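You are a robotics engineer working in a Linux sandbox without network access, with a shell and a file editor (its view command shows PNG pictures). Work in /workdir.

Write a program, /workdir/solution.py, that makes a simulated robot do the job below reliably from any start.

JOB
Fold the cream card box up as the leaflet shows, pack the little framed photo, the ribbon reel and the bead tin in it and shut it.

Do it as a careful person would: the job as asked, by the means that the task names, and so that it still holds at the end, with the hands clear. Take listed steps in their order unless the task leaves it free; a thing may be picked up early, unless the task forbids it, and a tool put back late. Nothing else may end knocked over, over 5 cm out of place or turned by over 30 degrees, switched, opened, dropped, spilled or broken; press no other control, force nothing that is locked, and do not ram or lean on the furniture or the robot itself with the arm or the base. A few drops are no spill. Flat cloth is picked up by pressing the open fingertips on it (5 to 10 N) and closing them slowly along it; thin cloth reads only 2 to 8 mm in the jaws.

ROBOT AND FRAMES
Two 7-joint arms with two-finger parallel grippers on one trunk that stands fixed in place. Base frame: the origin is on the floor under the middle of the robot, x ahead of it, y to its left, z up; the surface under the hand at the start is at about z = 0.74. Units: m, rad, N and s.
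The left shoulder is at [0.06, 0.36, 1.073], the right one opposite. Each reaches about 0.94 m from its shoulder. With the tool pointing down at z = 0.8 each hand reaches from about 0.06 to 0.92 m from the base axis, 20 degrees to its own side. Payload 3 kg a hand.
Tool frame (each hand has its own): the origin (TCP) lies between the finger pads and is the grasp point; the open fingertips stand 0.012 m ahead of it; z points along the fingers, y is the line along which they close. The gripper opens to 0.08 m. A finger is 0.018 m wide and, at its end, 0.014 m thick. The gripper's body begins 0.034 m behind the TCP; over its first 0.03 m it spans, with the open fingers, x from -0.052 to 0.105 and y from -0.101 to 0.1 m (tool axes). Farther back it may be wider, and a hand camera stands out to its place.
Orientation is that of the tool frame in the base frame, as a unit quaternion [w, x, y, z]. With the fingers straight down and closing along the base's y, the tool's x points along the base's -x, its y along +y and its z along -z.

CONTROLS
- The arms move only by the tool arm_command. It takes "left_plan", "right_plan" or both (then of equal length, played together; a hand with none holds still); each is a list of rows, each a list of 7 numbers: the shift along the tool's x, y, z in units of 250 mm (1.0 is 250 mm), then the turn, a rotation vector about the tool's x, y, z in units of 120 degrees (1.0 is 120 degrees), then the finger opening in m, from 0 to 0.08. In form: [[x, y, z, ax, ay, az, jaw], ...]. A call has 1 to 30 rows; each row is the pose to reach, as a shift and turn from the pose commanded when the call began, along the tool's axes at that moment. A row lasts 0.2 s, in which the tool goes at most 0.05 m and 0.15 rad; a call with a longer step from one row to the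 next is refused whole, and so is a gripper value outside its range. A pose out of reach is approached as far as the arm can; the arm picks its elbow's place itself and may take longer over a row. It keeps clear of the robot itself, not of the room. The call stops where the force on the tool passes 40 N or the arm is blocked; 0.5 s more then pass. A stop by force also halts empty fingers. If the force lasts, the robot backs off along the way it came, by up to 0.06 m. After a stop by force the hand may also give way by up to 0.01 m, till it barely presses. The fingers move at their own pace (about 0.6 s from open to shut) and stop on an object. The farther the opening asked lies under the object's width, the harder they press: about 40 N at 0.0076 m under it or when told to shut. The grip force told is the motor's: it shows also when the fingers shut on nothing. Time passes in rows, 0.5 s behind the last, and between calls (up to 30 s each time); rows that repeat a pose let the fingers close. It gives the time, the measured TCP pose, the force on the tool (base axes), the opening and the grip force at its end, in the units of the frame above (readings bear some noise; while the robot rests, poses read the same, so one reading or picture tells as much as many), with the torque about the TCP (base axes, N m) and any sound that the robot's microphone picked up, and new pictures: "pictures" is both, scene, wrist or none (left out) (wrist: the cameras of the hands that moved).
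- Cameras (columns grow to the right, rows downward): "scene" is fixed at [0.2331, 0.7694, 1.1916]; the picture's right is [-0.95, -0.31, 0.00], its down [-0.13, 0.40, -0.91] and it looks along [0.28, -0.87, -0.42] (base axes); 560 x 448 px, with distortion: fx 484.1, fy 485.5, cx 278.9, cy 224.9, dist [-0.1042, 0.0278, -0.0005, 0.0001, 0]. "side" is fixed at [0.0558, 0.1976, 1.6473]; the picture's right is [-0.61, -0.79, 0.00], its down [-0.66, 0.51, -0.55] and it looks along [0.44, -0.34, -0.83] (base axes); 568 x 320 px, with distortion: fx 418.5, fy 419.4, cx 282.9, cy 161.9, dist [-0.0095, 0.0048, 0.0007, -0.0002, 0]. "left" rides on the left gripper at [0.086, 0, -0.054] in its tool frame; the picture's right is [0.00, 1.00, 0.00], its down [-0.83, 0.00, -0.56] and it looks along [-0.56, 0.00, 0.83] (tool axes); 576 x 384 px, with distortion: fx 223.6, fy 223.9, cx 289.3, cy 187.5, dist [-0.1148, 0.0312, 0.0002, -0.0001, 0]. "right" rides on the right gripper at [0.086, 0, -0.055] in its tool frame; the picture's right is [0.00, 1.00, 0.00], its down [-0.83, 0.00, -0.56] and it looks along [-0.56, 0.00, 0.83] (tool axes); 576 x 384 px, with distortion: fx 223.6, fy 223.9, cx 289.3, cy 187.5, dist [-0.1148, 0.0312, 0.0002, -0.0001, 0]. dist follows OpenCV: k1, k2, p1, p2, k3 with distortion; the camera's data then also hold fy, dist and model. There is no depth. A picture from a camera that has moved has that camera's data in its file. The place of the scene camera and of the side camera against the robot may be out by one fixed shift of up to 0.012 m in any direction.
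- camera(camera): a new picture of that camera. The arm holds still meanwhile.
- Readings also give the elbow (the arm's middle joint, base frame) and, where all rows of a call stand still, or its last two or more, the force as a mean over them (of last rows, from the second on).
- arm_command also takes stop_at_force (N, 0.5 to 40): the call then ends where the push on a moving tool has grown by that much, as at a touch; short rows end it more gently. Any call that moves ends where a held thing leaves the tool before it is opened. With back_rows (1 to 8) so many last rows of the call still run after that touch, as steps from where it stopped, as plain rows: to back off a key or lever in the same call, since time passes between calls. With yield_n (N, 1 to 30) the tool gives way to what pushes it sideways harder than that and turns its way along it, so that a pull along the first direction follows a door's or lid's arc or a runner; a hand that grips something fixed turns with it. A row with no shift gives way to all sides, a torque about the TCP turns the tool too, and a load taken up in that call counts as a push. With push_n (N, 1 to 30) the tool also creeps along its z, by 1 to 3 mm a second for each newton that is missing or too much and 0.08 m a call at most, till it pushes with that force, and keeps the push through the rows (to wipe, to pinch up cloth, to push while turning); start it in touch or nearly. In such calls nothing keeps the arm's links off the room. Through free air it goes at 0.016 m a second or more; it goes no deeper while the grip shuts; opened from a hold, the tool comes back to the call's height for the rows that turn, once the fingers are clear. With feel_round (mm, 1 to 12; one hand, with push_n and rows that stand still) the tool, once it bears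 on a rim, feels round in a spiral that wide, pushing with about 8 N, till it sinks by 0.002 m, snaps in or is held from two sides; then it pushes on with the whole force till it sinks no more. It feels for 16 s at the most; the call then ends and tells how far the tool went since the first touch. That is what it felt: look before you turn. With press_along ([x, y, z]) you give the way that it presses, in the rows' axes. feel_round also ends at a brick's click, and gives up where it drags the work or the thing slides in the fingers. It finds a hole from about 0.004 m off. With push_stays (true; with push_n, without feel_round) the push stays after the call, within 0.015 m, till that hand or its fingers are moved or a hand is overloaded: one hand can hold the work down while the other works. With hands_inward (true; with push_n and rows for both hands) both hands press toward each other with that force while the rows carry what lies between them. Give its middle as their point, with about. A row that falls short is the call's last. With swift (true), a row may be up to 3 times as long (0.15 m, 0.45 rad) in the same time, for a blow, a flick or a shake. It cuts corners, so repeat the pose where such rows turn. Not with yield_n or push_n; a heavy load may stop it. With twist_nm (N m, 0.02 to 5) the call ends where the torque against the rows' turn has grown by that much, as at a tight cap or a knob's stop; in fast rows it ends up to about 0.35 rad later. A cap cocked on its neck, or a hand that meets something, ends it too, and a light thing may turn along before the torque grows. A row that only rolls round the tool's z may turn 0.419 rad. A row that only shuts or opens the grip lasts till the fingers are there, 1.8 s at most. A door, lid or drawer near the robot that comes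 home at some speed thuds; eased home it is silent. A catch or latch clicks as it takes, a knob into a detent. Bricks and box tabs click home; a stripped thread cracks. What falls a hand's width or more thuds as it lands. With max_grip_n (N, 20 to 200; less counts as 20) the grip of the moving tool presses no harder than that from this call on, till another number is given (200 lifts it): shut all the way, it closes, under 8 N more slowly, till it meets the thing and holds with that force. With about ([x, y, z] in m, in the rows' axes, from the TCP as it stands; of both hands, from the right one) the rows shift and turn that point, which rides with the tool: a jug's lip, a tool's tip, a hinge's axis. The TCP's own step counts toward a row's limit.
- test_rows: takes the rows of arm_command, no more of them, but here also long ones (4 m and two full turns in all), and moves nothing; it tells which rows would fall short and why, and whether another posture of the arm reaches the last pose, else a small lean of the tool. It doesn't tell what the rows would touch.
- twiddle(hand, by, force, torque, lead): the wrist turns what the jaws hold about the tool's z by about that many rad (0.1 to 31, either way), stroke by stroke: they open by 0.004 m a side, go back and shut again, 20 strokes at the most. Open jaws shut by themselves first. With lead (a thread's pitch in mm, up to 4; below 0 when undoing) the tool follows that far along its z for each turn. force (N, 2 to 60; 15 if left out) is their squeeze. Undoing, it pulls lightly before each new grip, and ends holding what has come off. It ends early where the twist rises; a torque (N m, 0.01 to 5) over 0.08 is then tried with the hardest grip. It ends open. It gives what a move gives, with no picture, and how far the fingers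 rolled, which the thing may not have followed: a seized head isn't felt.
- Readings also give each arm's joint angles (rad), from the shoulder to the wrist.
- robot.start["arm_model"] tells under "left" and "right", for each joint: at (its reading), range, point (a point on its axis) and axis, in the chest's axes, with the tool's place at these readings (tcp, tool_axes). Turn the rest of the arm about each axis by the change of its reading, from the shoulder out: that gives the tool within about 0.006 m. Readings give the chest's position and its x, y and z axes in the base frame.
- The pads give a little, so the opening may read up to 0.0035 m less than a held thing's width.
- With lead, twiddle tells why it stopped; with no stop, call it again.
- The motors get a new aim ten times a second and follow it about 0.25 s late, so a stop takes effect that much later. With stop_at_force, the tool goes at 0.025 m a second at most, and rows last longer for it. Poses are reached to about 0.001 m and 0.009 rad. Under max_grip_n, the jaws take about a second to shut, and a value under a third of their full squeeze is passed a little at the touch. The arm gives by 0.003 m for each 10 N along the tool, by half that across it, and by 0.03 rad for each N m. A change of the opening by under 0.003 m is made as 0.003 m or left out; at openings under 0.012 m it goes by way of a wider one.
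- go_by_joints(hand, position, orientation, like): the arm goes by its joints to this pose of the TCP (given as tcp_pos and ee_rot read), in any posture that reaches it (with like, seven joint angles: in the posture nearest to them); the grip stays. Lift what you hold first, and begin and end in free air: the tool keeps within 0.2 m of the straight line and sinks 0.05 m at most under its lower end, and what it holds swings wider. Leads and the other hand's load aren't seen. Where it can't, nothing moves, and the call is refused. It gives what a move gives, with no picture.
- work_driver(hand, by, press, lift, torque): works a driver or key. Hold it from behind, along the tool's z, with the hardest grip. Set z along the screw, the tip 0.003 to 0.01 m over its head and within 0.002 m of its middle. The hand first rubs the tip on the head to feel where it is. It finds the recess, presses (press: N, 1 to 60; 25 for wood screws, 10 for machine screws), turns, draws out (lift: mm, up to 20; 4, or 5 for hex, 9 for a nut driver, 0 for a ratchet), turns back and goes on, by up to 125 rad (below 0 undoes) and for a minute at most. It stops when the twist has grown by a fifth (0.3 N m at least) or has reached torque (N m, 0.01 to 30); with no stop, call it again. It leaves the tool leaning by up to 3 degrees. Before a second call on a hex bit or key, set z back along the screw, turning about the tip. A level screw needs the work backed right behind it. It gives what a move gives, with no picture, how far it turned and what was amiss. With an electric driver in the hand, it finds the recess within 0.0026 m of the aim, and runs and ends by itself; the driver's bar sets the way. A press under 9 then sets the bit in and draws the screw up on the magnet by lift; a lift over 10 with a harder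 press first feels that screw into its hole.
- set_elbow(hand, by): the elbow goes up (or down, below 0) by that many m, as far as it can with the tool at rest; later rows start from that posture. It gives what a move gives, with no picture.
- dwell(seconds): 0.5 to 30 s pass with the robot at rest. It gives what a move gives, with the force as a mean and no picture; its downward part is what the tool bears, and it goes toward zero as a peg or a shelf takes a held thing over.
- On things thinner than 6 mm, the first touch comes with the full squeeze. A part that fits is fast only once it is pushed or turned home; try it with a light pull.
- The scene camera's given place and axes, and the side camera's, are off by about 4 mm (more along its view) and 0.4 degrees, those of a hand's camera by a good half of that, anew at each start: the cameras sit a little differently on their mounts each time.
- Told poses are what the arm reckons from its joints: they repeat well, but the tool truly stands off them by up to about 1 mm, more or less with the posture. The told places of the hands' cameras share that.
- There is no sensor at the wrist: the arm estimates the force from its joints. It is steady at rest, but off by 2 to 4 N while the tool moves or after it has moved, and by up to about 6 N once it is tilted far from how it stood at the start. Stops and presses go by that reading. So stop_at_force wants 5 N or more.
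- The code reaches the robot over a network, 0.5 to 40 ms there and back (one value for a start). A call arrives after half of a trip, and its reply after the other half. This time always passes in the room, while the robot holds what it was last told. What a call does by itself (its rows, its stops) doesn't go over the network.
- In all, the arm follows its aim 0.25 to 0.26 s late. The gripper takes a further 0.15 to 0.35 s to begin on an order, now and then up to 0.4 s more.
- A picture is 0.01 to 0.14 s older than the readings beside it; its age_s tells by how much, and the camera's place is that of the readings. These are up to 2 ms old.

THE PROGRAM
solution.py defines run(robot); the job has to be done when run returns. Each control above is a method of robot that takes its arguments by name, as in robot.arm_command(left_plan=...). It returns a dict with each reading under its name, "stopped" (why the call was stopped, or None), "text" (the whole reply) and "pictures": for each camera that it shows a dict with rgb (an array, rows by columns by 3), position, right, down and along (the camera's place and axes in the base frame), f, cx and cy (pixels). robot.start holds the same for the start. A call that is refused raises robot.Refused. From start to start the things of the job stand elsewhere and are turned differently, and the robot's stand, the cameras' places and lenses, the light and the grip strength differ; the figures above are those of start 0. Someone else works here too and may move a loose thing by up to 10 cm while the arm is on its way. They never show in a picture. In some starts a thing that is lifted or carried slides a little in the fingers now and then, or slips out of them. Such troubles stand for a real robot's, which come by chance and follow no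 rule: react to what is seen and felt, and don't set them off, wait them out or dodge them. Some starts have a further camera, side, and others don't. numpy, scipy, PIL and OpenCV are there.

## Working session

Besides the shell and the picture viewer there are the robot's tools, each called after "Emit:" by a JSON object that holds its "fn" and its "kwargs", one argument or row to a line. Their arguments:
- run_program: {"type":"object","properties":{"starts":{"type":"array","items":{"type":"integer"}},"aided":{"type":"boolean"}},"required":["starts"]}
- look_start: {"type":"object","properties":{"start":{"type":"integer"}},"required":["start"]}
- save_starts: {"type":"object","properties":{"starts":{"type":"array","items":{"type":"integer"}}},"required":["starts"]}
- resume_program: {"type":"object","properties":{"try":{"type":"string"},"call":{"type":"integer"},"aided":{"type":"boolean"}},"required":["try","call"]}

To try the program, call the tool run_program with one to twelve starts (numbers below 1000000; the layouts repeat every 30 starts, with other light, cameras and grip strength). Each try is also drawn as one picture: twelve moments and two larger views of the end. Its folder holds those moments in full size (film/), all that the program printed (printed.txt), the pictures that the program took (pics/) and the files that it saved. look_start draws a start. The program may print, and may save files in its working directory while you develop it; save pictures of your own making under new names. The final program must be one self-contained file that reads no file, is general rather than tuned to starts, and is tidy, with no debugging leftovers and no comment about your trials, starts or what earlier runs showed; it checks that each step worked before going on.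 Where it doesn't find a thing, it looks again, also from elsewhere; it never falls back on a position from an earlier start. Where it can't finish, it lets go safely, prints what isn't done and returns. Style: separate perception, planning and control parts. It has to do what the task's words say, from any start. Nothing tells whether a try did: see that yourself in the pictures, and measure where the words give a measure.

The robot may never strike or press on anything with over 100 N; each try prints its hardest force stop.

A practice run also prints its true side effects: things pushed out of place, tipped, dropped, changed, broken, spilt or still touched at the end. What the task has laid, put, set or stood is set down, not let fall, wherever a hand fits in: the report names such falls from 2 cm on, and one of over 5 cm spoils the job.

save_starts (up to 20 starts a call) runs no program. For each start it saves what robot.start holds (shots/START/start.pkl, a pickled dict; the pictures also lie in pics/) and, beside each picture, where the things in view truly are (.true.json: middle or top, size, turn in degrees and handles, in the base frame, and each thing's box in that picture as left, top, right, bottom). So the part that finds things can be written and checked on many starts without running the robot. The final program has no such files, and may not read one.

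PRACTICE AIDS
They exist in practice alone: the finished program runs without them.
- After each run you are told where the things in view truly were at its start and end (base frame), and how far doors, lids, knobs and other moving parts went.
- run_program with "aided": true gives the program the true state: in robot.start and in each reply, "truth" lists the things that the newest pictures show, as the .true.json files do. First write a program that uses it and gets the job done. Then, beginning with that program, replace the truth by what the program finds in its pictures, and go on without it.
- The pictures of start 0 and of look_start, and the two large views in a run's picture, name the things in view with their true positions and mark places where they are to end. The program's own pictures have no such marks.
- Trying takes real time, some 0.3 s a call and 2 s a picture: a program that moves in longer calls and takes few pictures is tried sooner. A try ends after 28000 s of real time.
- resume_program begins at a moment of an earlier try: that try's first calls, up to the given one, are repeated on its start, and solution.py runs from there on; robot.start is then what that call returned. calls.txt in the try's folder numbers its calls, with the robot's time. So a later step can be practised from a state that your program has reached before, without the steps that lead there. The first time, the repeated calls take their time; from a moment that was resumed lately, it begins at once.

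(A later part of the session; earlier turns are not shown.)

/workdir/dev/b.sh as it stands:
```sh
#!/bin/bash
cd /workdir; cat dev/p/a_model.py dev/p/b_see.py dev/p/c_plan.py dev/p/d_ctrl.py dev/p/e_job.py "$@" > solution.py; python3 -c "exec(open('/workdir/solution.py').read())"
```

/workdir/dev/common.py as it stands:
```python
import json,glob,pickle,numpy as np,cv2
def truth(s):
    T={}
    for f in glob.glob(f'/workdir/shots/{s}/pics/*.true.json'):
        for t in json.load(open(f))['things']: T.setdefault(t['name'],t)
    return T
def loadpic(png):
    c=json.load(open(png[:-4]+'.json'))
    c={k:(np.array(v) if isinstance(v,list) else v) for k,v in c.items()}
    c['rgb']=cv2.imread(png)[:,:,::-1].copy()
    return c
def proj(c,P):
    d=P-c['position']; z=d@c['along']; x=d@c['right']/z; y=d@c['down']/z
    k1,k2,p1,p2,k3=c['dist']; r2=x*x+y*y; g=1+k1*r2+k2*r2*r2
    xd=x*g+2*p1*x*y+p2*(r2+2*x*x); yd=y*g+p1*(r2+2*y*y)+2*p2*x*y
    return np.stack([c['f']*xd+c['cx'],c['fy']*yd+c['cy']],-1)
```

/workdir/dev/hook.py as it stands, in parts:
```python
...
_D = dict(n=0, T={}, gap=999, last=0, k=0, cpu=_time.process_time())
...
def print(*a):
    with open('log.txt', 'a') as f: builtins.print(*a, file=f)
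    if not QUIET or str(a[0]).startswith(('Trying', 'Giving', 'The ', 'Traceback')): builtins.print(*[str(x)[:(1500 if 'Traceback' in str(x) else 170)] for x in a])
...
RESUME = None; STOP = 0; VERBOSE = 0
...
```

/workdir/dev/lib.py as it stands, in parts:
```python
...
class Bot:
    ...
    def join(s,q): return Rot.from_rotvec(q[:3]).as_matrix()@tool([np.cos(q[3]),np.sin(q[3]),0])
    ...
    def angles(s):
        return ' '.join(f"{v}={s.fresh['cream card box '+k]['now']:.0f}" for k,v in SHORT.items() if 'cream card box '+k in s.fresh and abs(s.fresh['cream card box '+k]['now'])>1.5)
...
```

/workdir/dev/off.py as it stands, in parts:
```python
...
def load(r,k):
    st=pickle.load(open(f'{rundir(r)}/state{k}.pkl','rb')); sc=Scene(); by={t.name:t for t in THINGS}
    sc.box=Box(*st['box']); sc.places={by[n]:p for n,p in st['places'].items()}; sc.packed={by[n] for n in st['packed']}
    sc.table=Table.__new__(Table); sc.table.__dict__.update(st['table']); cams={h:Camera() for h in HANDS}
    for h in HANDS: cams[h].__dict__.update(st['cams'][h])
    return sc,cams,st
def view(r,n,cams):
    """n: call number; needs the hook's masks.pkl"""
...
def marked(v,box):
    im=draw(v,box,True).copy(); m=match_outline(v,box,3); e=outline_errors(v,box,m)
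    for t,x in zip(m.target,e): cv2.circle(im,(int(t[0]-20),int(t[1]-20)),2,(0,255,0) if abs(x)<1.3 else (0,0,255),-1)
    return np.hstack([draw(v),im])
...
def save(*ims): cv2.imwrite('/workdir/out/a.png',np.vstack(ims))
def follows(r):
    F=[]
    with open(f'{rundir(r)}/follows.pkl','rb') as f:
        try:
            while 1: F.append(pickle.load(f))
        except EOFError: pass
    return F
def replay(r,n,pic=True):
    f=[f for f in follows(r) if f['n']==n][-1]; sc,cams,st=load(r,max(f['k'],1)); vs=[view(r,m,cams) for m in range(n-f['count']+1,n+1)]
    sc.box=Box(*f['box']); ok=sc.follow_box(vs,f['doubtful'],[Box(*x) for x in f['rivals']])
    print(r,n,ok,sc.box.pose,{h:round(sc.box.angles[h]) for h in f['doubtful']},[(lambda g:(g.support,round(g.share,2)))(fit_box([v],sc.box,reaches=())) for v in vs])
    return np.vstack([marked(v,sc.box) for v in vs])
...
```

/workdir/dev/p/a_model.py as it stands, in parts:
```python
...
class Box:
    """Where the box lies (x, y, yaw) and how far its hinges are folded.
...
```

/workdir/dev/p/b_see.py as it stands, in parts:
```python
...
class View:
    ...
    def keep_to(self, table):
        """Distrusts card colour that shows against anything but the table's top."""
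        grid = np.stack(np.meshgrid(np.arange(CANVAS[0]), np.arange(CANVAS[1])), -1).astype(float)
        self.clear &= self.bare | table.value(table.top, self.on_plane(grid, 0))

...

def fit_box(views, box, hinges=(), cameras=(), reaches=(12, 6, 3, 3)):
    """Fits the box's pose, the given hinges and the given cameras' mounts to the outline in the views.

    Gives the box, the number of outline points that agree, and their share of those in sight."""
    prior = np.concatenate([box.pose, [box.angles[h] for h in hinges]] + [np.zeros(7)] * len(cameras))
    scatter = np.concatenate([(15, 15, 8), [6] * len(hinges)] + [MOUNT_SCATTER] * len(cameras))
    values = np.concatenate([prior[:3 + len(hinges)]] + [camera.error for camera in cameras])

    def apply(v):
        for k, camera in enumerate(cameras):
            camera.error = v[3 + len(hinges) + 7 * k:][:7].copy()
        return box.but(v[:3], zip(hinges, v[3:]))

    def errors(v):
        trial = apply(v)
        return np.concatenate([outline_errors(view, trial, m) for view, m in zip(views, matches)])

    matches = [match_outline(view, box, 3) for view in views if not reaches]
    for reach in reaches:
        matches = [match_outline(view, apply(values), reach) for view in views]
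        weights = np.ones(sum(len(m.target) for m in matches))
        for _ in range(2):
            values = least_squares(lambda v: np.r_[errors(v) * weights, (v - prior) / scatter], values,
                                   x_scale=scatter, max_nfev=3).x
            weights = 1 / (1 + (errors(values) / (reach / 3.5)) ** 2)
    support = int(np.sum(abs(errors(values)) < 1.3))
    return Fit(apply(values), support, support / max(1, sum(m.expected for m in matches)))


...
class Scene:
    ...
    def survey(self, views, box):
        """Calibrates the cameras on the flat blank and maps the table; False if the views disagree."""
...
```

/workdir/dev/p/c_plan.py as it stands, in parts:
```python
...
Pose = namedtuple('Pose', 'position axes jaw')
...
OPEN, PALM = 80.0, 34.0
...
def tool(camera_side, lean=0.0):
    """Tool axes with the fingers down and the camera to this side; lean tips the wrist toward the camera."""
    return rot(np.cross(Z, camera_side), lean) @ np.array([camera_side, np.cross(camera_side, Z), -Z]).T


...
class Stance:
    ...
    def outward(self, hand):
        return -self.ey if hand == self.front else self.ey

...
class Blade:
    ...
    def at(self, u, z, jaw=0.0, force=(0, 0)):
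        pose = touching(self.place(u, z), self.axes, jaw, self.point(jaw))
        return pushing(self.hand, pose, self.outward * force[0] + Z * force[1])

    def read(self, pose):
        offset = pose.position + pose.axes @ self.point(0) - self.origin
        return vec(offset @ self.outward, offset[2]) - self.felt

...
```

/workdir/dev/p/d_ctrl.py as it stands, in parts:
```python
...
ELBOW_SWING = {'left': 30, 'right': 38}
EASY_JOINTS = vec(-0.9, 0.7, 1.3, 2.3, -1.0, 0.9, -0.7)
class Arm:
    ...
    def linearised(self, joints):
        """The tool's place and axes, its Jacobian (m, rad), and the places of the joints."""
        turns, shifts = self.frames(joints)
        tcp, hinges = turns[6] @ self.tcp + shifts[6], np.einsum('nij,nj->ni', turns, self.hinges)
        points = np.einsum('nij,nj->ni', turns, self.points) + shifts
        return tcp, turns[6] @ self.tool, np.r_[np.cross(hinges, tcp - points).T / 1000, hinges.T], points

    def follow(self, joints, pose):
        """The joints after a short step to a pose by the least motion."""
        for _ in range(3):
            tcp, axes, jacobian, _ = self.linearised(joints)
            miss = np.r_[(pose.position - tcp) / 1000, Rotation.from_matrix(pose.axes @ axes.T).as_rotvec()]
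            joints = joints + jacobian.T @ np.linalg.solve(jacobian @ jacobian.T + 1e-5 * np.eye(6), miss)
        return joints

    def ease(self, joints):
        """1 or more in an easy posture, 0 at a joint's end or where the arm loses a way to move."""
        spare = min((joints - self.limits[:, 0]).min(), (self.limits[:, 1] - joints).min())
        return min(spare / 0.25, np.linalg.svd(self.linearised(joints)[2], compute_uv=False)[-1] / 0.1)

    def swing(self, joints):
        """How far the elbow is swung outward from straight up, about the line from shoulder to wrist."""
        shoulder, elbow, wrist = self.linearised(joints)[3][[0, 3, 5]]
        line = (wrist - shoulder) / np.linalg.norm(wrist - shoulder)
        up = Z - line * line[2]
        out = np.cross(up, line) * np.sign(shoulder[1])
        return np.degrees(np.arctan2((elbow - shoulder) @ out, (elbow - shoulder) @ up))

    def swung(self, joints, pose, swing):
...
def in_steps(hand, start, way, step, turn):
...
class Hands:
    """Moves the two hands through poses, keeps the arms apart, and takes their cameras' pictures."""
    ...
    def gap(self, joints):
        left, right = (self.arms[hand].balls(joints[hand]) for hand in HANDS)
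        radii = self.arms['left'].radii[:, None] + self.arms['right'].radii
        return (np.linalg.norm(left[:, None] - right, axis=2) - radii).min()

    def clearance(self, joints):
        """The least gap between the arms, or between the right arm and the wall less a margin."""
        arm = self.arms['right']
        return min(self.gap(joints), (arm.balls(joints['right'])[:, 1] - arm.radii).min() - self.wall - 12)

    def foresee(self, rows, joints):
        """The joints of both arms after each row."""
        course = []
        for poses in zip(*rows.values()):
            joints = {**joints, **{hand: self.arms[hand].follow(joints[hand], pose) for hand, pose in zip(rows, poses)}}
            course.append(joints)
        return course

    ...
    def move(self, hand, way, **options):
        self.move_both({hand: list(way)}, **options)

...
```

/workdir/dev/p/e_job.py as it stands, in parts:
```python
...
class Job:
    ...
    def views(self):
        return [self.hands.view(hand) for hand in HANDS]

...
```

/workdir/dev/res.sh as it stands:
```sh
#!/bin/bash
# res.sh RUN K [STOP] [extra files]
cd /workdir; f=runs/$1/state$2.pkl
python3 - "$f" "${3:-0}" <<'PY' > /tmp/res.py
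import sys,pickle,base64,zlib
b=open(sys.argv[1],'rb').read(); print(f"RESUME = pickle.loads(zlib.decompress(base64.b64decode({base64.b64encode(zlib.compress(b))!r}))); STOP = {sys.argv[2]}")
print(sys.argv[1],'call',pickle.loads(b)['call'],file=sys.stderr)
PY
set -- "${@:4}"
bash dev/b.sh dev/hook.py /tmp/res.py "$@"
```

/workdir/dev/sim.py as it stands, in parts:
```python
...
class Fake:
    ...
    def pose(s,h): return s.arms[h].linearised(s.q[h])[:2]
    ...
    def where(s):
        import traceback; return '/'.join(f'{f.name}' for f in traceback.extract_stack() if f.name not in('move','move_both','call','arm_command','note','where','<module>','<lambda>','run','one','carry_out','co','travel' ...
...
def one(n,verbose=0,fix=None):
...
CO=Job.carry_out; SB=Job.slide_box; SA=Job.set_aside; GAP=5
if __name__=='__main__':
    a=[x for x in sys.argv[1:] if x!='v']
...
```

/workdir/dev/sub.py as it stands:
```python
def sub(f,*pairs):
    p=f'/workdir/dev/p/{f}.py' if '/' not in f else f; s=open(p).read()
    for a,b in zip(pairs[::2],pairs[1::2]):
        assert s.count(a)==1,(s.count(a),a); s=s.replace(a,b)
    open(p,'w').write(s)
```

```bash
cd /workdir && sed -n 200,370p dev/p/b_see.py; cat dev/p/a_model.py
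```

```text
        for k, yaw in enumerate(yaws):
            local = view.in_camera(points @ rot(Z, yaw).T)
            scores[k] += lookup(votes, view.pixels(local + moved[:, None])) @ weights
    guesses = []
    for _ in range(count):
        k, j = np.unravel_index(scores.argmax(), scores.shape)
        guesses.append(box.but((*shifts[j, :2], yaws[k])))
        scores[np.ix_(abs(wrap(yaws - yaws[k])) < 25, np.linalg.norm(shifts - shifts[j], axis=1) < 60)] = -np.inf
    return guesses


def scan_hinge(views, box, hinge, angles):
    """Of these angles of one hinge, the one that explains the views best; in doubt, the one expected."""
    scores = np.zeros(len(angles))
    for view in views:
        votes = view.votes()
        scores += [votes[view.silhouette(box.but(angles={hinge: a}))].sum() for a in angles]
    doubt = 0.05 * np.ptp(scores) + 35
    return float(angles[np.argmax(scores - doubt * abs(angles - box.angles[hinge]) / 45)])


def find_thing(views, thing, base=0.0, known=None):
    """The pose of a thing lying base above the table, from the outline of its colour; None if not in sight.

    A distant glimpse only confirms the known pose, unless it is plainly elsewhere."""
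    top = footprint(thing) * (REEL_LABEL / REEL.width if thing is REEL else 1)
    top = np.c_[top, np.full(len(top), thing.height)]
    shapes = [top] if thing is REEL else [np.r_[top, top * (1, 1, 0)], np.r_[top, top * (1, 1, 0.8)]]
    directions = np.array([heading(a) for a in range(0, 360, 10)]).T
    best, least = None, 2.5
    for view in views:
        mask = (thing.colour(view.red, view.blue) & view.seen).astype(np.uint8)
        mask = cv2.morphologyEx(mask, cv2.MORPH_CLOSE, np.ones((3, 3), np.uint8))
        for contour in cv2.findContours(mask, cv2.RETR_EXTERNAL, cv2.CHAIN_APPROX_NONE)[0]:
            pixels = contour[:, 0].astype(float)
            middle = view.on_plane(pixels.mean(0), base + thing.height)
            per_pixel = view.in_camera(middle)[2] / view.focus
            if per_pixel > 3 or not 0.3 < cv2.contourArea(cv2.convexHull(contour)) * per_pixel ** 2 / (thing.width * thing.length) < 2.5:
                continue
            extent = (pixels @ directions).max(0)
            for shape, yaw in itertools.product(shapes, (0,) if thing is REEL else (0, 60, 120)):
                fit = least_squares(lambda v: (view.project(on_table(shape, v, base)) @ directions).max(0) + v[3] - extent,
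                                    (*middle[:2], yaw, 0), loss='soft_l1', max_nfev=20)
                misfit = (0.2 + np.sqrt(np.mean(fit.fun ** 2)) + 0.5 * max(0, abs(fit.x[3] + 0.5) - 1)) * per_pixel
                if misfit < least:
                    glimpse = known is not None and per_pixel > 1.4 and np.linalg.norm(fit.x[:2] - known[:2]) < 40
                    best, least = known if glimpse else fit.x[:3], misfit
    return best


def shows_at(view, thing, pose, base):
    """Whether the thing's colour fills this place and no more, even if glare or a wall spoils its outline."""
    def cover(margin):
        mask = np.zeros(view.seen.shape, np.uint8)
        for z in (base, base + thing.height)[margin == 0:]:
            fill_hull(mask, view.project(on_table(footprint(thing, margin), pose, z)))
        return mask > 0

    coloured = (thing.colour(view.red, view.blue) & view.seen).astype(np.uint8)
    coloured = cv2.morphologyEx(coloured, cv2.MORPH_OPEN, np.ones((2, 2), np.uint8)) > 0
    inside, spread = coloured & cover(7), np.zeros(view.seen.shape, np.uint8)
    if inside.sum() < 30 or (coloured & cover(20)).sum() > 1.15 * inside.sum():
        return False
    fill_hull(spread, np.argwhere(inside)[:, ::-1])
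    return spread[cover(0)].mean() > 0.5


class Table:
    """A map of the table from above: its top, its near edge, and what else stands on it."""
    CELL, CORNER, SHAPE = 4.0, vec(100, -800), (400, 260)

    def __init__(self, views, box, places):
        cells = np.stack(np.meshgrid(np.arange(self.SHAPE[1]), np.arange(self.SHAPE[0])), -1)
        self.points = cells * self.CELL + self.CORNER
        pixels = [view.project(on_table(self.points, (0, 0, 0))) for view in views]
        seen = np.any([lookup(view.seen, p, False) for view, p in zip(views, pixels)], 0)
        bare = np.any([lookup(view.bare, p, False) for view, p in zip(views, pixels)], 0)
        bare = cv2.morphologyEx(bare.astype(np.uint8), cv2.MORPH_OPEN, np.ones((3, 3), np.uint8)) > 0
        loose = self.draw(box.placed(SLABS), 10)
        loose |= self.draw([on_table(footprint(thing), pose) for thing, pose in places.items()], 22)
        _, labels, stats, _ = cv2.connectedComponentsWithStats((bare | loose).astype(np.uint8))
        top = labels == 1 + stats[1:, cv2.CC_STAT_AREA].argmax()
        rows = np.nonzero((top & bare).any(1) & (abs(self.points[:, 0, 1]) < 350))[0]
        self.edge = float(np.percentile(self.points[rows, (top & bare)[rows].argmax(1), 0], 25))
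        over = self.points[..., 0] >= self.edge
        self.top = over & (cv2.morphologyEx(top.astype(np.uint8), cv2.MORPH_CLOSE, np.ones((3, 3), np.uint8)) > 0)
        self.taken = cv2.morphologyEx((over & seen & ~self.top).astype(np.uint8), cv2.MORPH_OPEN, np.ones((3, 3), np.uint8)) > 0
        _, labels, stats, _ = cv2.connectedComponentsWithStats(self.taken.astype(np.uint8))
        self.tall = (labels > 0) & (stats[:, cv2.CC_STAT_AREA] * self.CELL ** 2 > 45000)[labels]
        self.room = self.distance(self.tall)
        self.right_end = float(self.points[self.top & (self.points[..., 0] < self.edge + 250), 1].min())

    def draw(self, outlines, margin=0):
        mask = np.zeros(self.SHAPE, np.uint8)
        for outline in outlines:
            fill_hull(mask, (outline[:, :2] - self.CORNER) / self.CELL)
        return grown(mask, int(round(margin / self.CELL)))

    def distance(self, mask):
        return cv2.distanceTransform((~mask).astype(np.uint8), cv2.DIST_L2, 5) * self.CELL

    def value(self, layer, points):
        return lookup(layer, (points[..., :2] - self.CORNER) / self.CELL, layer.dtype.type(0))


class Scene:
    """What is known of the table, the box and the things to pack."""

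    def __init__(self):
        self.table = self.box = None
        self.places = {}
        self.packed = set()

    @staticmethod
    def find_blank(views):
        guesses = search_box(views, Box((0, 0, 0)), np.arange(330, 830, 16), np.arange(-320, 321, 16),
                             np.arange(0, 360, 6), 6)
        fit = max((fit_box(views, guess, reaches=(14, 7, 5)) for guess in guesses), key=lambda f: f.support)
        return fit.box if fit.support > 70 and fit.share > 0.3 else None

    def survey(self, views, box):
        """Calibrates the cameras on the flat blank and maps the table; False if the views disagree."""
        cameras = list({id(view.camera): view.camera for view in views}.values())
        fit = fit_box(views, box, cameras=cameras, reaches=(10, 6, 4, 3))
        if min(fit_box([view], fit.box, reaches=()).share for view in views) < 0.55:
            for camera in cameras:
                camera.error[:] = 0
            return False
        self.box = fit.box
        self.follow_things(views)
        self.table = Table(views, self.box, self.places)
        return True

    def follow_box(self, views, doubtful=(), rivals=()):
        """Finds the box again, as expected or as one of the rivals, and measures the doubtful folds; False if it is not found."""
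        for view in views:
            view.keep_to(self.table)
        loose = ['back wall'] if self.box.angles['back wall'] and len(views) > 1 else []
        fits = [fit_box(views, box, loose) for box in (self.box, *rivals)]
        if max(fit.share for fit in fits) < 0.85:
            (x, y, yaw), span = self.box.pose, np.arange(-144, 145, 12)
            for k, box in enumerate((self.box, *rivals)):
                moved = fit_box(views, search_box(views, box, x + span, y + span, yaw + span / 3, 1)[0], loose)
                fits[k] = max(fits[k], moved, key=lambda fit: fit.support)
        box = max(fits, key=lambda fit: fit.support * (1.05 if fit is fits[0] else 1)).box
        for hinge in doubtful:
            box = box.but(angles={hinge: scan_hinge(views, box, hinge, np.arange(0, 131, 4))})
        fit = fit_box(views, box, list(dict.fromkeys([*loose, *doubtful])), reaches=(6, 4, 3))
        if fit.support < 35 or fit.share < 0.45:
            return False
        self.box = fit.box
        return True

    def follow_things(self, views, things=THINGS):
        """Notes the place of each of these things that is in sight, and gives those."""
        found = {}
        for thing in things:
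            pose = find_thing(views, thing, CARD * (thing in self.packed), self.places.get(thing))
            if pose is None and thing in self.packed:
                self.places.pop(thing, None)
                if any(shows_at(view, thing, self.box.seat(thing), CARD) for view in views):
                    pose = self.box.seat(thing)
            if pose is not None:
                found[thing] = pose
        self.places.update(found)
        return found
"""Fold the cream card box as its leaflet shows, pack the photo, the reel and the tin, and shut it.

Lengths are in mm, angles in degrees and forces in N. The box frame lies on the table under the
middle of the box's floor, with y toward the lid. A hinge reads 0 when flat and 90 when folded.
"""
import itertools
import re
from collections import namedtuple
from functools import partial

import cv2
import numpy as np
from scipy.ndimage import gaussian_filter1d, map_coordinates
from scipy.optimize import least_squares
from scipy.spatial.transform import Rotation

HANDS = ('left', 'right')
TABLE_Z = 740.0
X, Y, Z = np.eye(3)


class Trouble(Exception):
    """A step did not go as it should."""


def vec(*values):
    return np.array(values, float)


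def heading(angle):
    return vec(np.cos(np.radians(angle)), np.sin(np.radians(angle)))


def rot(axis, angle):
    return Rotation.from_rotvec(np.radians(angle) * axis / np.linalg.norm(axis)).as_matrix()


def wrap(angle, period=360):
    return (angle + period / 2) % period - period / 2


def on_table(points, pose, z=0.0):
    """Base-frame places of (x, y[, z]) points given in a frame that lies on the table at pose."""
    points = np.asarray(points, float)
    if points.shape[-1] == 2:
        points = np.concatenate([points, np.zeros_like(points[..., :1])], -1)
    return points @ rot(Z, pose[2]).T + vec(pose[0], pose[1], TABLE_Z + z)


def rectangle(x0, x1, y0, y1):
    return np.array([(x0, y0), (x1, y0), (x1, y1), (x0, y1)], float)


# ======================================================================================
# The box and the things to pack
# ======================================================================================

CARD = 3.0
SIDE_X, SIDE_LENGTH = 86.5, 45.5
EAR_Y = 73.2
END_Y, WALL_HEIGHT, ROLL_WIDTH = 76.5, 45.2, 6.7
LID_LENGTH = 142.9
FLAP_Y, FLAP_LENGTH = 264.6, 37.4
WING_X, WING_LENGTH = 82.0, 36.5

Panel = namedtuple('Panel', 'parent hinge outward outline')


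def blank_panels():
    """The panels of the flat blank, each after the panel it hangs on; names with 1 or -1 tell the side."""
    def tapered(y0, half0, y1, half1):
        return np.array([(half0, y0), (half1, y1), (-half1, y1), (-half0, y0)])

    panels = {
        'floor': Panel(None, 0 * X, Y, tapered(-END_Y, SIDE_X, END_Y, SIDE_X)),
        'front wall': Panel('floor', -END_Y * Y, -Y, tapered(-END_Y, 88, -121.7, 88)),
        'wall top': Panel('front wall', -121.7 * Y, -Y, tapered(-121.7, 85, -128.4, 85)),
        'inner wall': Panel('wall top', -128.4 * Y, -Y, tapered(-128.4, 83.5, -171.5, 80.5)),
        'back wall': Panel('floor', END_Y * Y, Y, tapered(END_Y, 86, 121.7, 86)),
        'lid': Panel('back wall', 121.7 * Y, Y, tapered(121.7, WING_X, FLAP_Y, WING_X)),
        'flap': Panel('lid', FLAP_Y * Y, Y, tapered(FLAP_Y, 77, FLAP_Y + FLAP_LENGTH, 64))}
    for s in (1, -1):
        m = vec(s, 1)
        panels['side', s] = Panel('floor', s * SIDE_X * X, s * X, m * rectangle(SIDE_X, 132, -74, 74))
        panels['front ear', s] = Panel(('side', s), -EAR_Y * Y, -Y, m * [
            (89, -EAR_Y), (130, -EAR_Y), (130, -110), (120, -130.5), (89, -130.5)])
        panels['back ear', s] = Panel(('side', s), EAR_Y * Y, Y, m * [
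            (89, EAR_Y), (130, EAR_Y), (130, 106), (120, 125.5), (89, 125.5)])
        panels['tab', s] = Panel('inner wall', -171.5 * Y, -Y, m * rectangle(30, 63, -174.5, -171.5))
        panels['wing', s] = Panel('lid', s * WING_X * X, s * X, m * [
            (WING_X, 128), (100, 138), (110, 150), (118.5, 169), (118.5, 243), (WING_X, 258)])
    return panels


PANELS = blank_panels()


def rim_points(outline, spacing=7.0):
    """Points along an outline, each as (underside, top side, top side a little farther along)."""
    points = []
    for a, b in zip(outline, np.roll(outline, -1, 0)):
        length = np.linalg.norm(b - a)
        count = int(length // spacing)
        for t in (np.arange(count) + 0.5) / max(count, 1):
            p = a + (b - a) * t
            points.append([(*p, 0), (*p, CARD), (*(p + (b - a) / length), CARD)])
    return np.array(points)


RIMS = {name: rim_points(panel.outline) for name, panel in PANELS.items()}
SLABS = {name: np.array([(*p, z) for p in panel.outline for z in (0, CARD)]) for name, panel in PANELS.items()}


class Box:
    """Where the box lies (x, y, yaw) and how far its hinges are folded.

    While it is tipped, the back wall lies on the table and the tray stands up from it."""

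    def __init__(self, pose, angles=None, tipped=False):
        self.pose = vec(*pose)
        self.angles = dict(angles or dict.fromkeys(PANELS, 0.0))
        self.tipped = tipped

    def but(self, pose=None, angles=()):
        return Box(self.pose if pose is None else pose, {**self.angles, **dict(angles)}, self.tipped)

    @property
    def axes(self):
        return rot(Z, self.pose[2])

    def at(self, x, y, z):
        return on_table((x, y, z), self.pose)

    def seat(self, thing):
        return vec(*self.at(*thing.seat, 0)[:2], self.pose[2])

    def local(self, point):
        return (point - self.at(0, 0, 0)) @ self.axes

    def placed(self, points):
        """Base-frame places of points given panel by panel in the flat blank."""
        def hinged(frame, panel, angle):
            turn = rot(np.cross(panel.outward, Z), angle)
            pivot = panel.hinge + Z * CARD / 2
            return frame[0] @ turn, frame[1] + frame[0] @ (pivot - turn @ pivot)

        frames = {None: (self.axes, self.at(0, 0, 0))}
        if self.tipped:
            frames[None] = hinged(frames[None], PANELS['back wall'], -self.angles['back wall'])
        for name, panel in PANELS.items():
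            frames[name] = hinged(frames[panel.parent], panel, self.angles[name])
        return [points[name] @ frames[name][0].T + frames[name][1] for name in PANELS]


# width: across the jaws; seat: place in the box; colour: test on log(R/G) and log(B/G) against the table
Thing = namedtuple('Thing', 'name width length height seat colour')
PHOTO = Thing('little framed photo', 54, 74, 17, (-30, -15), lambda red, blue: (red < -0.11) & (blue > 0.02))
REEL = Thing('ribbon reel', 50, 50, 18, (24, 35), lambda red, blue: (red > 0.3) & (blue > 0.08))
TIN = Thing('bead tin', 42, 62, 18, (37, -25), lambda red, blue: (red > 0.0) & (blue < -0.38))
THINGS = (PHOTO, REEL, TIN)
REEL_LABEL = 41.0


def footprint(thing, margin=0.0):
    """Outline of a thing in its own frame, whose x runs across the jaws."""
    if thing is REEL:
        return np.array([heading(a) for a in range(0, 360, 15)]) * (thing.width / 2 + margin)
    return rectangle(-1, 1, -1, 1) * (vec(thing.width, thing.length) / 2 + margin)
```

```bash
cd /workdir && nproc && cat > /tmp/dbg.py <<'EOF'
import sys; sys.argv=['x']
src=open('/workdir/dev/sim.py').read().replace("__name__=='__main__'","0")
exec(src)
def posture(self, hand, pose, way):
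    arm, usual = self.arms[hand], EASY_JOINTS
    for row in in_steps(hand, Pose(*arm.linearised(usual)[:2], 0), [pose], 120, 25):
        usual = arm.swung(arm.follow(usual, row), row, ELBOW_SWING[hand])
    rows, options = {hand: in_steps(hand, pose, [pose, *way], 45, 12)}, []
    txt=[]
    for change in (0, 10, -10, 20, -20, 30, -30, -40, -50):
        joints = arm.swung(usual, pose, ELBOW_SWING[hand] + change)
        course = self.foresee(rows, {**self.joints(), hand: joints})
        score = min(min(1, arm.ease(j[hand]), (self.clearance(j) + 2) / 12) for j in course)
        Q=np.array([j[hand] for j in course]); m=np.minimum(Q-arm.limits[:,0],arm.limits[:,1]-Q).min(0)
        txt.append(f'     sw {ELBOW_SWING[hand]+change}->{arm.swing(Q[-1]):.0f} ease {min(arm.ease(q) for q in Q):.2f} j{m.argmin()+1} {m.min():.2f} gap {min(map(self.gap,course)):.0f} clear {min(map(self.clearance,course)):.0f} q0 {Q[0]} q1 {Q[-1]}')
        options.append((score - abs(change) / 300, joints))
        if score == 1: break
    if max(o[0] for o in options)<0.6: print(hand,self.robot.where(),pose.position); print('\n'.join(txt))
    return max(options, key=lambda option: option[0])[1]
Hands.posture=posture
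one(13)
EOF
python3 /tmp/dbg.py
```

```text
2
left fold_flap/fold_over/lift_edge/fly/posture [546.   331.64 950.63]
     sw 30->30 ease 1.00 j4 0.66 gap 1 clear 1 q0 [-1.5   0.51  1.57  2.37 -0.68  0.89  0.55] q1 [-0.69  0.71  0.84  2.28 -1.03  0.6   0.95]
     sw 40->38 ease 1.32 j4 0.68 gap 1 clear 1 q0 [-1.49  0.68  1.59  2.35 -0.85  1.    0.65] q1 [-0.8   0.82  0.96  2.26 -1.16  0.71  1.02]
     sw 20->24 ease 0.68 j4 0.64 gap 1 clear 1 q0 [-1.51  0.35  1.57  2.39 -0.49  0.81  0.41] q1 [-0.58  0.64  0.74  2.29 -0.92  0.53  0.89]
     sw 50->47 ease 1.62 j4 0.70 gap 1 clear 1 q0 [-1.47  0.85  1.61  2.34 -0.99  1.12  0.74] q1 [-0.91  0.96  1.07  2.25 -1.29  0.84  1.07]
     sw 10->22 ease 0.33 j4 0.63 gap 1 clear 1 q0 [-1.52  0.17  1.57  2.41 -0.25  0.75  0.24] q1 [-0.53  0.61  0.68  2.3  -0.86  0.5   0.85]
     sw 60->57 ease 1.87 j2 0.60 gap 1 clear 1 q0 [-1.46  1.02  1.64  2.32 -1.11  1.25  0.81] q1 [-0.99  1.11  1.17  2.24 -1.41  0.99  1.1 ]
     sw 0->-21 ease 0.40 j3 0.32 gap 1 clear 1 q0 [-1.79  0.01  1.85  2.42 -0.01  0.73  0.07] q1 [-2.13 -0.6   2.48  2.3   0.83  0.49 -0.32]
     sw -10->-22 ease -11.13 j3 -2.78 gap 1 clear 1 q0 [-4.65  0.17  4.71  2.41  0.25  0.75 -0.13] q1 [-5.24  0.62  5.59  2.3   0.87  0.51 -0.35]
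     sw -20->-26 ease -10.77 j3 -2.69 gap 1 clear 1 q0 [-4.66  0.34  4.72  2.39  0.48  0.81 -0.29] q1 [-5.15  0.67  5.5   2.28  0.96  0.56 -0.41]
The box is folded, packed and shut.
13 [673.  27.   8.] ->  tin (586, -40) edge 476.0 -632.0 t 774
   fold the near front ear: WALL(-1, 'inspect/watch')
```

```bash
cd /workdir && tail -16 runs/082_start33/log.txt | cut -c1-250; cat > /tmp/v.py <<'EOF'
exec(open('/workdir/dev/off.py').read())
save(replay('082_start33',343))
f=[f for f in follows('082_start33') if f['n']==343][-1]
print({k[15:]:(np.round(np.array(v['centre'])*1000,1),v.get('now')) for k,v in f['truth'].items()})
EOF
python3 /tmp/v.py
```

```text
[239 t=514 cpu=80] inspect (331, 0.96) box=[553.7  59.5 181. ] err=[ 0.7 -0.5  0. ] Rs=90 Ls=90 RFe=90/90 F=89/89 T=85/89 I=95/90
== 9 fold the back wall (call 237)
[257 t=556 cpu=85] inspect (185, 0.76) box=[553.1  59.4 181. ] B=43
== 10 fold the near wing (call 255)
[286 t=616 cpu=96] inspect (174, 0.72) box=[552.5  60.3 181.3] Rw=95/94
== 11 fold the far wing (call 284)
[314 t=678 cpu=105] inspect (195, 0.7) box=[551.8  61.3 180.7] Lw=94/93
== 12 fold the flap (call 312)
[343 t=747 cpu=114] inspect (150, 0.54) box=[550.6  43.7 180.7] B=37 Fl=90/57 GAP 5
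== 13 set the tray down (call 341)
   TROUBLE at 350 ['run:1722', 'run:1603', 'carry_out:1586', 'set_tray_down:1498', 'take_handle:1316']
Trying to set the tray down: the fingers missed the wall of the box.
   follow failed 357 (54, 0.25)
   follow failed 362 (156, 0.43)
   TROUBLE at 362 ['<module>:74', 'run:1722', 'run:1603', 'carry_out:1591', 'inspect:1234']
Giving up: the box was not found. Not done: set the tray down, pack the little framed photo, pack the ribbon reel, pack the bead tin, shut the lid.
082_start33 343 True [550.6  43.7 180.7] {'flap': 90} [(99, 0.8), (52, 0.34)]Traceback (most recent call last):
  File "/tmp/v.py", line 4, in <module>
    print({k[15:]:(np.round(np.array(v['centre'])*1000,1),v.get('now')) for k,v in f['truth'].items()})
                                     ~^^^^^^^^^^
KeyError: 'centre'
```

View /workdir/out/a.png

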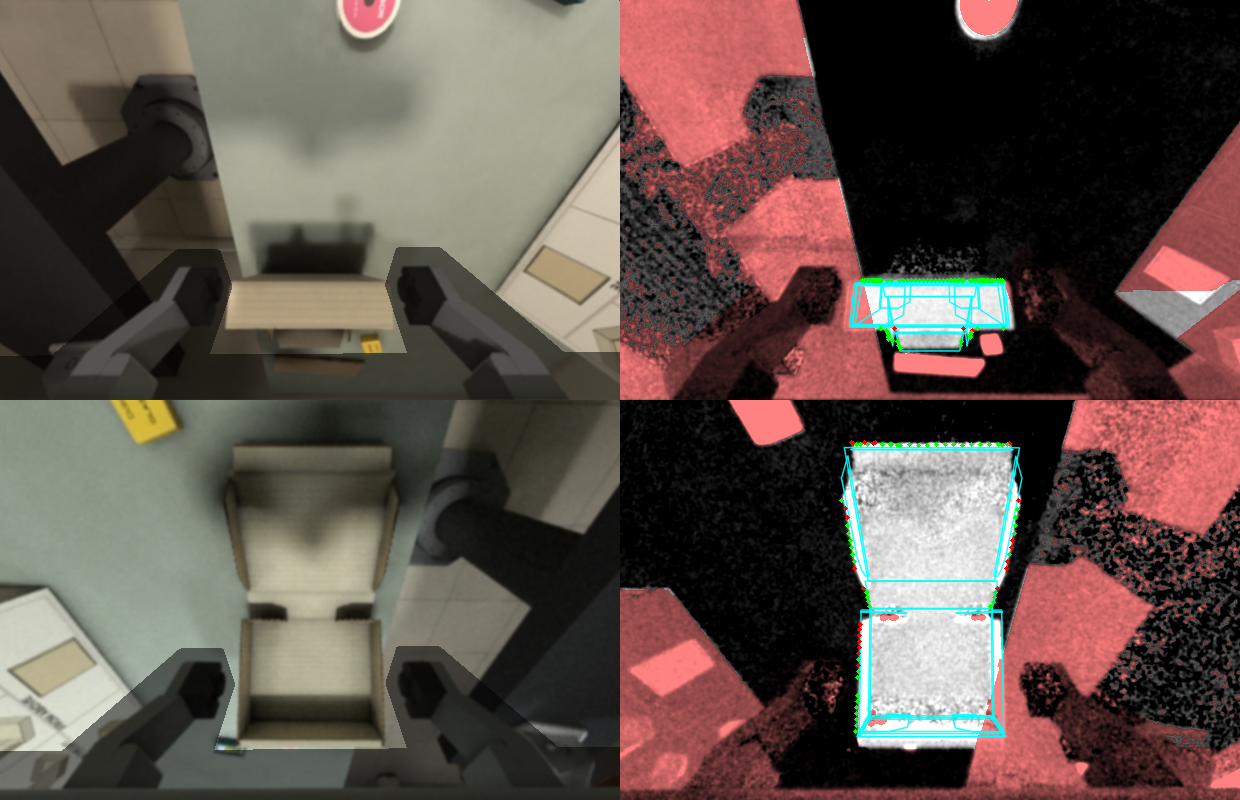

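```bash
cd /workdir && cat > /tmp/v.py <<'EOF'
exec(open('/workdir/dev/off.py').read())
r='082_start33'; n=343
f=[f for f in follows(r) if f['n']==n][-1]
for k,v in f['truth'].items(): print(k[15:],{a:b for a,b in v.items() if a not in('name','box','size','handles','pixels')})
sc,cams,st=load(r,f['k']); vs=[view(r,m,cams) for m in (n-1,n)]
for v in vs: v.keep_to(sc.table)
b=Box(*f['box']); print(b.pose,b.angles, [c.error for c in cams.values()])
g=fit_box(vs,b,['back wall']); print(g.box.pose,g.support,g.share,g.box.angles['back wall'])
h=fit_box(vs,b,['back wall','flap'],reaches=(6,4,3)); print(h.box.pose,h.support,h.share,h.box.angles['back wall'],h.box.angles['flap'])
save(*[marked(v,b) for v in vs])
EOF
python3 /tmp/v.py
```

```text
 {'centre': [0.551, 0.044, 0.791], 'yaw': -179.0, 'tilt': 41, 'foot_top_z': [0.74, 0.842]}
hoto {'centre': [0.738, 0.387, 0.748], 'yaw': -107.0, 'tilt': 0, 'foot_top_z': [0.74, 0.757]}
inside {'top': [0.551, 0.042, 0.791], 'yaw': -179.0}
 {'centre': [0.593, 0.349, 0.749], 'yaw': -89.0, 'tilt': 0, 'foot_top_z': [0.74, 0.758]}
 {'centre': [0.7, -0.256, 0.749], 'yaw': -73.0, 'tilt': 0, 'foot_top_z': [0.74, 0.758]}
front wall {'centre': [0.55, 0.088, 0.858], 'moves': 'turns', 'axis': [1.0, 0.02, 0.0], 'pivot': [0.549, 0.102, 0.841], 'now': 89.3, 'shut_open': [90.0, 0.0]}
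inner wall {'centre': [0.55, 0.082, 0.854], 'moves': 'turns', 'axis': [1.0, 0.02, 0.0], 'pivot': [0.55, 0.068, 0.871], 'now': 90.6, 'shut_open': [90.0, 0.0]}
wall top {'centre': [0.55, 0.071, 0.873], 'moves': 'turns', 'axis': [1.0, 0.02, 0.0], 'pivot': [0.55, 0.073, 0.876], 'now': 88.5, 'shut_open': [90.0, 0.0]}
left front ear {'centre': [0.608, 0.086, 0.856], 'moves': 'turns', 'axis': [0.03, -0.65, 0.76], 'pivot': [0.637, 0.086, 0.856], 'now': 89.6, 'shut_open': [90.0, 0.0]}
right front ear {'centre': [0.492, 0.084, 0.856], 'moves': 'turns', 'axis': [0.0, 0.65, -0.76], 'pivot': [0.463, 0.083, 0.856], 'now': 89.6, 'shut_open': [90.0, 0.0]}
lid flap {'centre': [0.555, -0.212, 0.757], 'moves': 'turns', 'axis': [-1.0, -0.02, 0.0], 'pivot': [0.555, -0.202, 0.741], 'now': 57.3, 'shut_open': [90.0, 0.0]}
left lid wing {'centre': [0.635, -0.132, 0.759], 'moves': 'turns', 'axis': [0.02, -1.0, 0.0], 'pivot': [0.636, -0.13, 0.742], 'now': 93.2, 'shut_open': [90.0, 0.0]}
right lid wing {'centre': [0.473, -0.135, 0.759], 'moves': 'turns', 'axis': [-0.02, 1.0, 0.0], 'pivot': [0.472, -0.132, 0.742], 'now': 94.0, 'shut_open': [90.0, 0.0]}
lid {'centre': [0.554, -0.131, 0.742], 'moves': 'turns', 'axis': [-1.0, -0.02, 0.0], 'pivot': [0.552, -0.059, 0.742], 'now': -0.0, 'shut_open': [90.0, 0.0]}
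left back ear {'centre': [0.613, -0.025, 0.761], 'moves': 'turns', 'axis': [-0.03, 0.65, -0.76], 'pivot': [0.639, -0.025, 0.761], 'now': 91.1, 'shut_open': [90.0, 0.0]}
right back ear {'centre': [0.49, -0.027, 0.761], 'moves': 'turns', 'axis': [0.0, -0.65, 0.76], 'pivot': [0.465, -0.028, 0.761], 'now': 90.3, 'shut_open': [90.0, 0.0]}
[551.2  62.5 181. ] {'floor': 0.0, 'front wall': np.float64(89.07371961643251), 'wall top': 85, 'inner wall': 95, 'back wall': np.float64(41.7684943344534), 'lid': 0.0, 'flap': 62, ('side', 1): 89.5, ('front ear', 1): np.float64(90.21270405331771), ('back ear', 1): np.float64(92.0), ('tab', 1): 0.0, ('wing', 1): np.float64(94.61500669012253), ('side', -1): 89.5, ('front ear', -1): np.float64(91.17192390717913), ('back ear', -1): np.float64(92.0), ('tab', -1): 0.0, ('wing', -1): np.float64(93.7786836355279)} [array([ 0. , -0.1,  0.5, -0.2,  0.4,  4.3, -0.1]), array([-0.3,  0.1,  0.4, -1.4,  0.4,  2.5,  0. ])]
[550.8  60.8 180.7] 164 0.6639676113360324 41.81951586334049
[550.7  60.7 180.7] 157 0.6569037656903766 42.16903053982443 62.25356892170527
```

View /workdir/out/a.png

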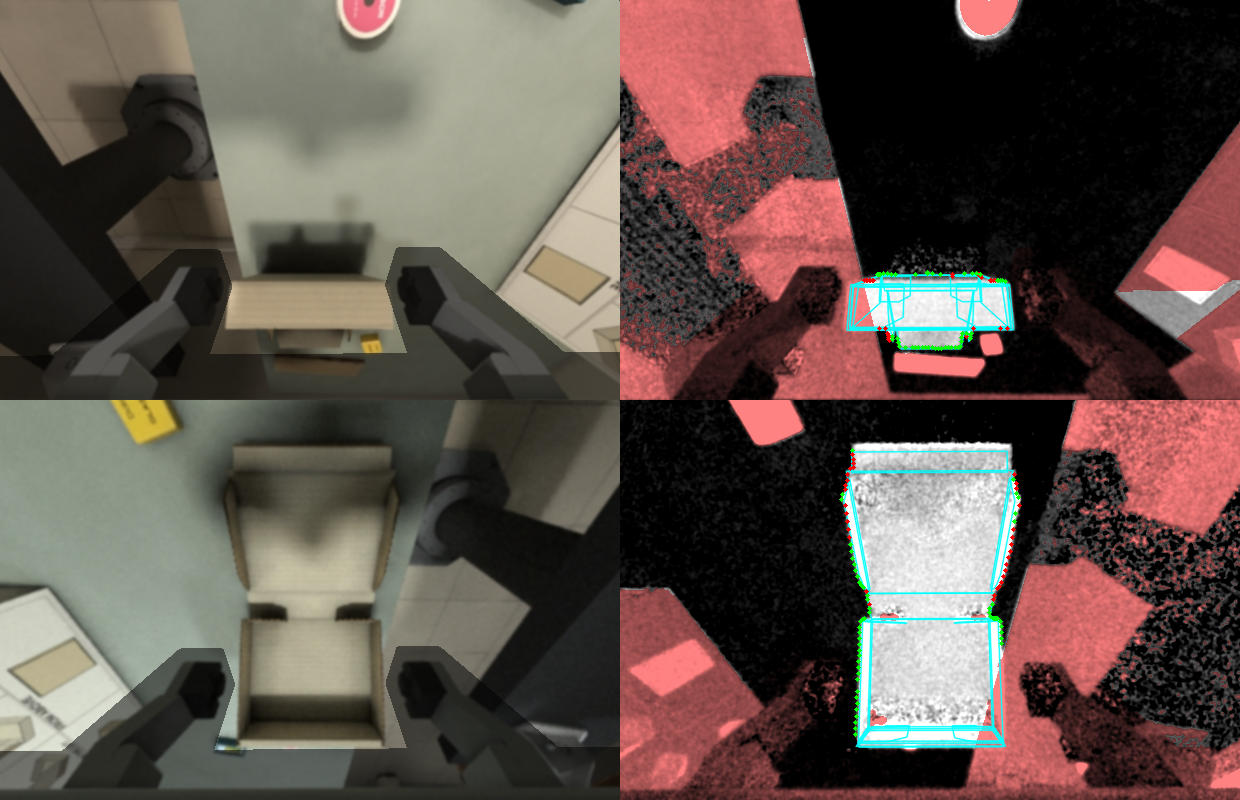

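```bash
cd /workdir && cat > /tmp/v.py <<'EOF'
exec(open('/workdir/dev/off.py').read())
r='082_start33'; n=343
_f=fit_box
def fit_box(views,box,hinges=(),*a,**k):
    g=_f(views,box,hinges,*a,**k); print(box.pose,round(box.angles['flap']),'->',g.box.pose,g.support,round(g.share,2),'B',round(g.box.angles['back wall']),round(g.box.angles['flap'])); return g
replay(r,n)
EOF
python3 /tmp/v.py; grep -h "== 1[0-3]" -B1 runs/0{71,82}_start*/log.txt | grep inspect | awk '{print $5,$6}' | tr -d '(),' | sort -k2 -n | head -20 | tr '\n' ';'
```

```text
[551.2  62.5 181. ] 62 -> [550.8  60.8 180.7] 164 0.66 B 42 62
[551.2  62.5 181. ] 0 -> [550.2  42.  180.7] 134 0.44 B 37 0
[551.2  62.5 181. ] 62 -> [550.8  60.8 180.7] 164 0.66 B 42 62
[551.2  50.5 177. ] 0 -> [550.3  41.9 180.7] 146 0.46 B 36 0
[550.8  60.8 180.7] 60 -> [550.6  43.7 180.7] 150 0.54 B 37 90
[550.6  43.7 180.7] 90 -> [550.6  43.7 180.7] 99 0.8 B 37 90
[550.6  43.7 180.7] 90 -> [550.6  43.7 180.7] 52 0.34 B 37 90
082_start33 343 True [550.6  43.7 180.7] {'flap': 90} [(99, 0.8), (52, 0.34)]
107 0.51;102 0.52;136 0.52;111 0.54;150 0.54;112 0.55;119 0.56;115 0.57;123 0.57;125 0.57;114 0.58;138 0.6;152 0.6;154 0.62;154 0.63;159 0.63;163 0.64;141 0.65;174 0.66;149 0.67;
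```

```bash
cd /workdir && cat > /tmp/v.py <<'EOF'
exec(open('/workdir/dev/off.py').read())
ims=[]
for r,n in (('082_start34',257),('082_start25',275),('082_start32',323)):
    im=replay(r,n); ims.append(np.hstack([im[:400,620+130:1240-130],im[400:,620+130:1240-130],im[400:,130:620-130]]))
save(*ims)
EOF
python3 /tmp/v.py
```

```text
082_start34 257 True [545.6  58.2 182.1] {'back wall': 45} [(30, 0.28), (90, 0.82)]
082_start25 275 True [581.4  39.7 181.3] {'back wall': 43} [(32, 0.41), (79, 0.59)]
082_start32 323 True [548.8  -0.5 181.1] {'flap': 69} [(53, 0.39), (77, 0.61)]
```

View /workdir/out/a.png

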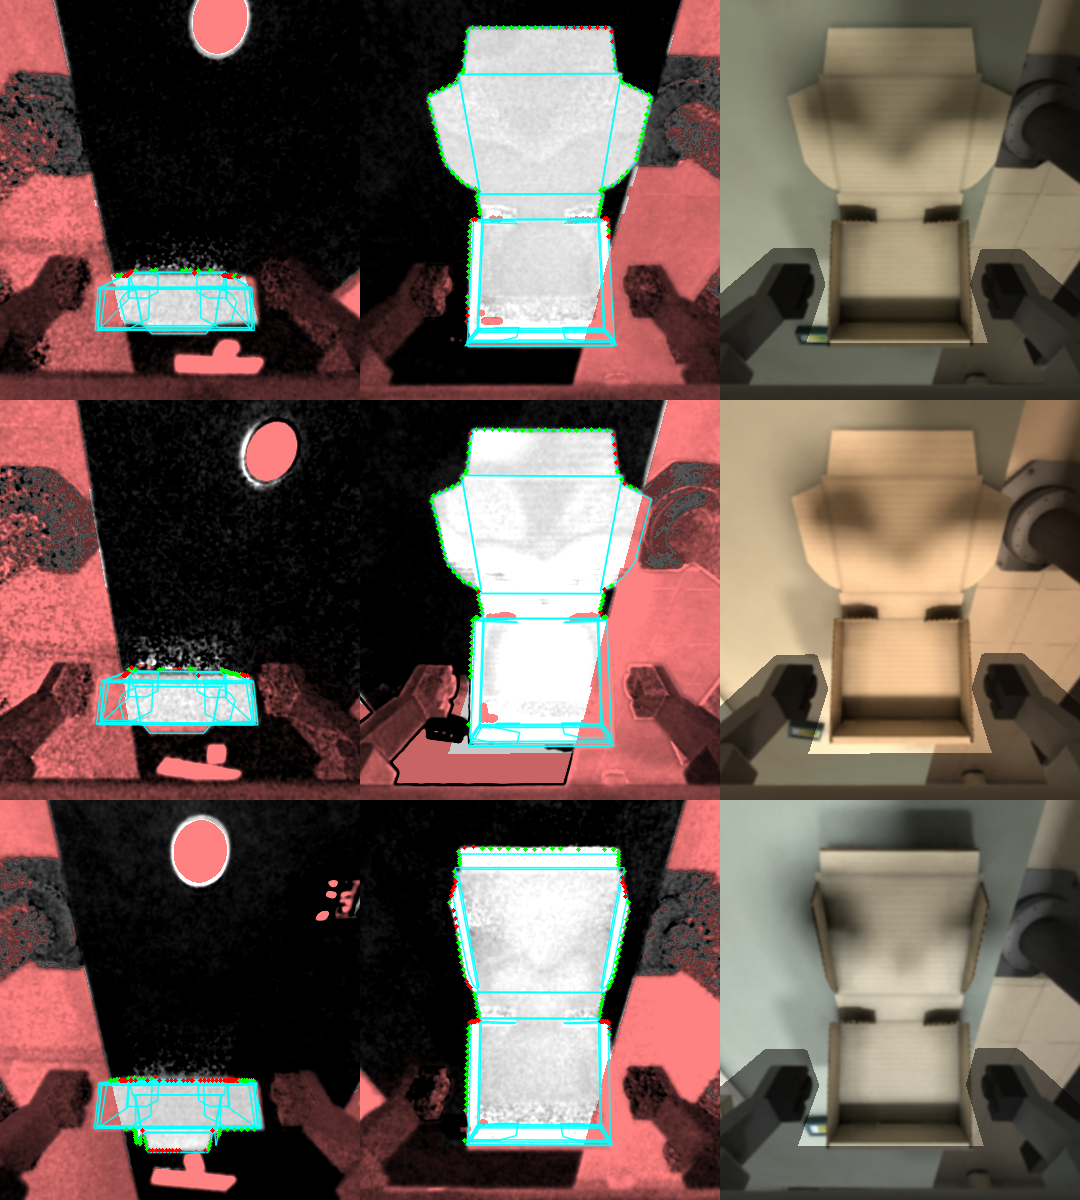

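```bash
cd /workdir && cat > /tmp/e.py <<'EOF'
exec(open('/workdir/dev/sub.py').read())
sub('b_see',
"""def fit_box(views, box, hinges=(), cameras=(), reaches=(12, 6, 3, 3)):
    \"\"\"Fits the box's pose, the given hinges and the given cameras' mounts to the outline in the views.
""",
"""def fit_box(views, box, hinges=(), cameras=(), reaches=(12, 6, 3, 3), slack=15):
    \"\"\"Fits the box's pose (within some slack), the given hinges and the given cameras' mounts to the outline in the views.
""",
"np.concatenate([(15, 15, 8), [6]", "np.concatenate([(slack, slack, slack / 2), [6]",
"""        fit = fit_box(views, box, list(dict.fromkeys([*loose, *doubtful])), reaches=(6, 4, 3))
""",
"""        if doubtful:
            box = fit_box(views, box, doubtful, reaches=(7, 4, 3), slack=0.02).box
        fit = fit_box(views, box, loose, reaches=(4, 3))
""")
EOF
python3 /tmp/e.py; cat > /tmp/views.py <<'EOF'

def run(robot):
    robot.start.update({k: v for k, v in RESUME['start'].items()})
    job = Job(robot); job.survey(); st = job.stance; h = job.hands
    for (fy, fz), (by, bz) in (((-100, 260), (200, 250)), ((-50, 290), (220, 280)), ((-30, 260), (240, 230)), ((-230, 250), (170, 250))):
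        for hand, y, z in ((st.back, by, bz), (st.front, fy, fz))[::1 if fy > -200 else -1]:
            h.move(hand, [Pose(st.box.at(0, y, z), tool(st.outward(hand)), OPEN)], trim=True)
        job.views(); builtins.print(_D['n'], h.gap(h.joints()))
EOF
bash dev/res.sh 082_start33 13 0 /tmp/views.py
```

```text
runs/082_start33/state13.pkl call 341
```

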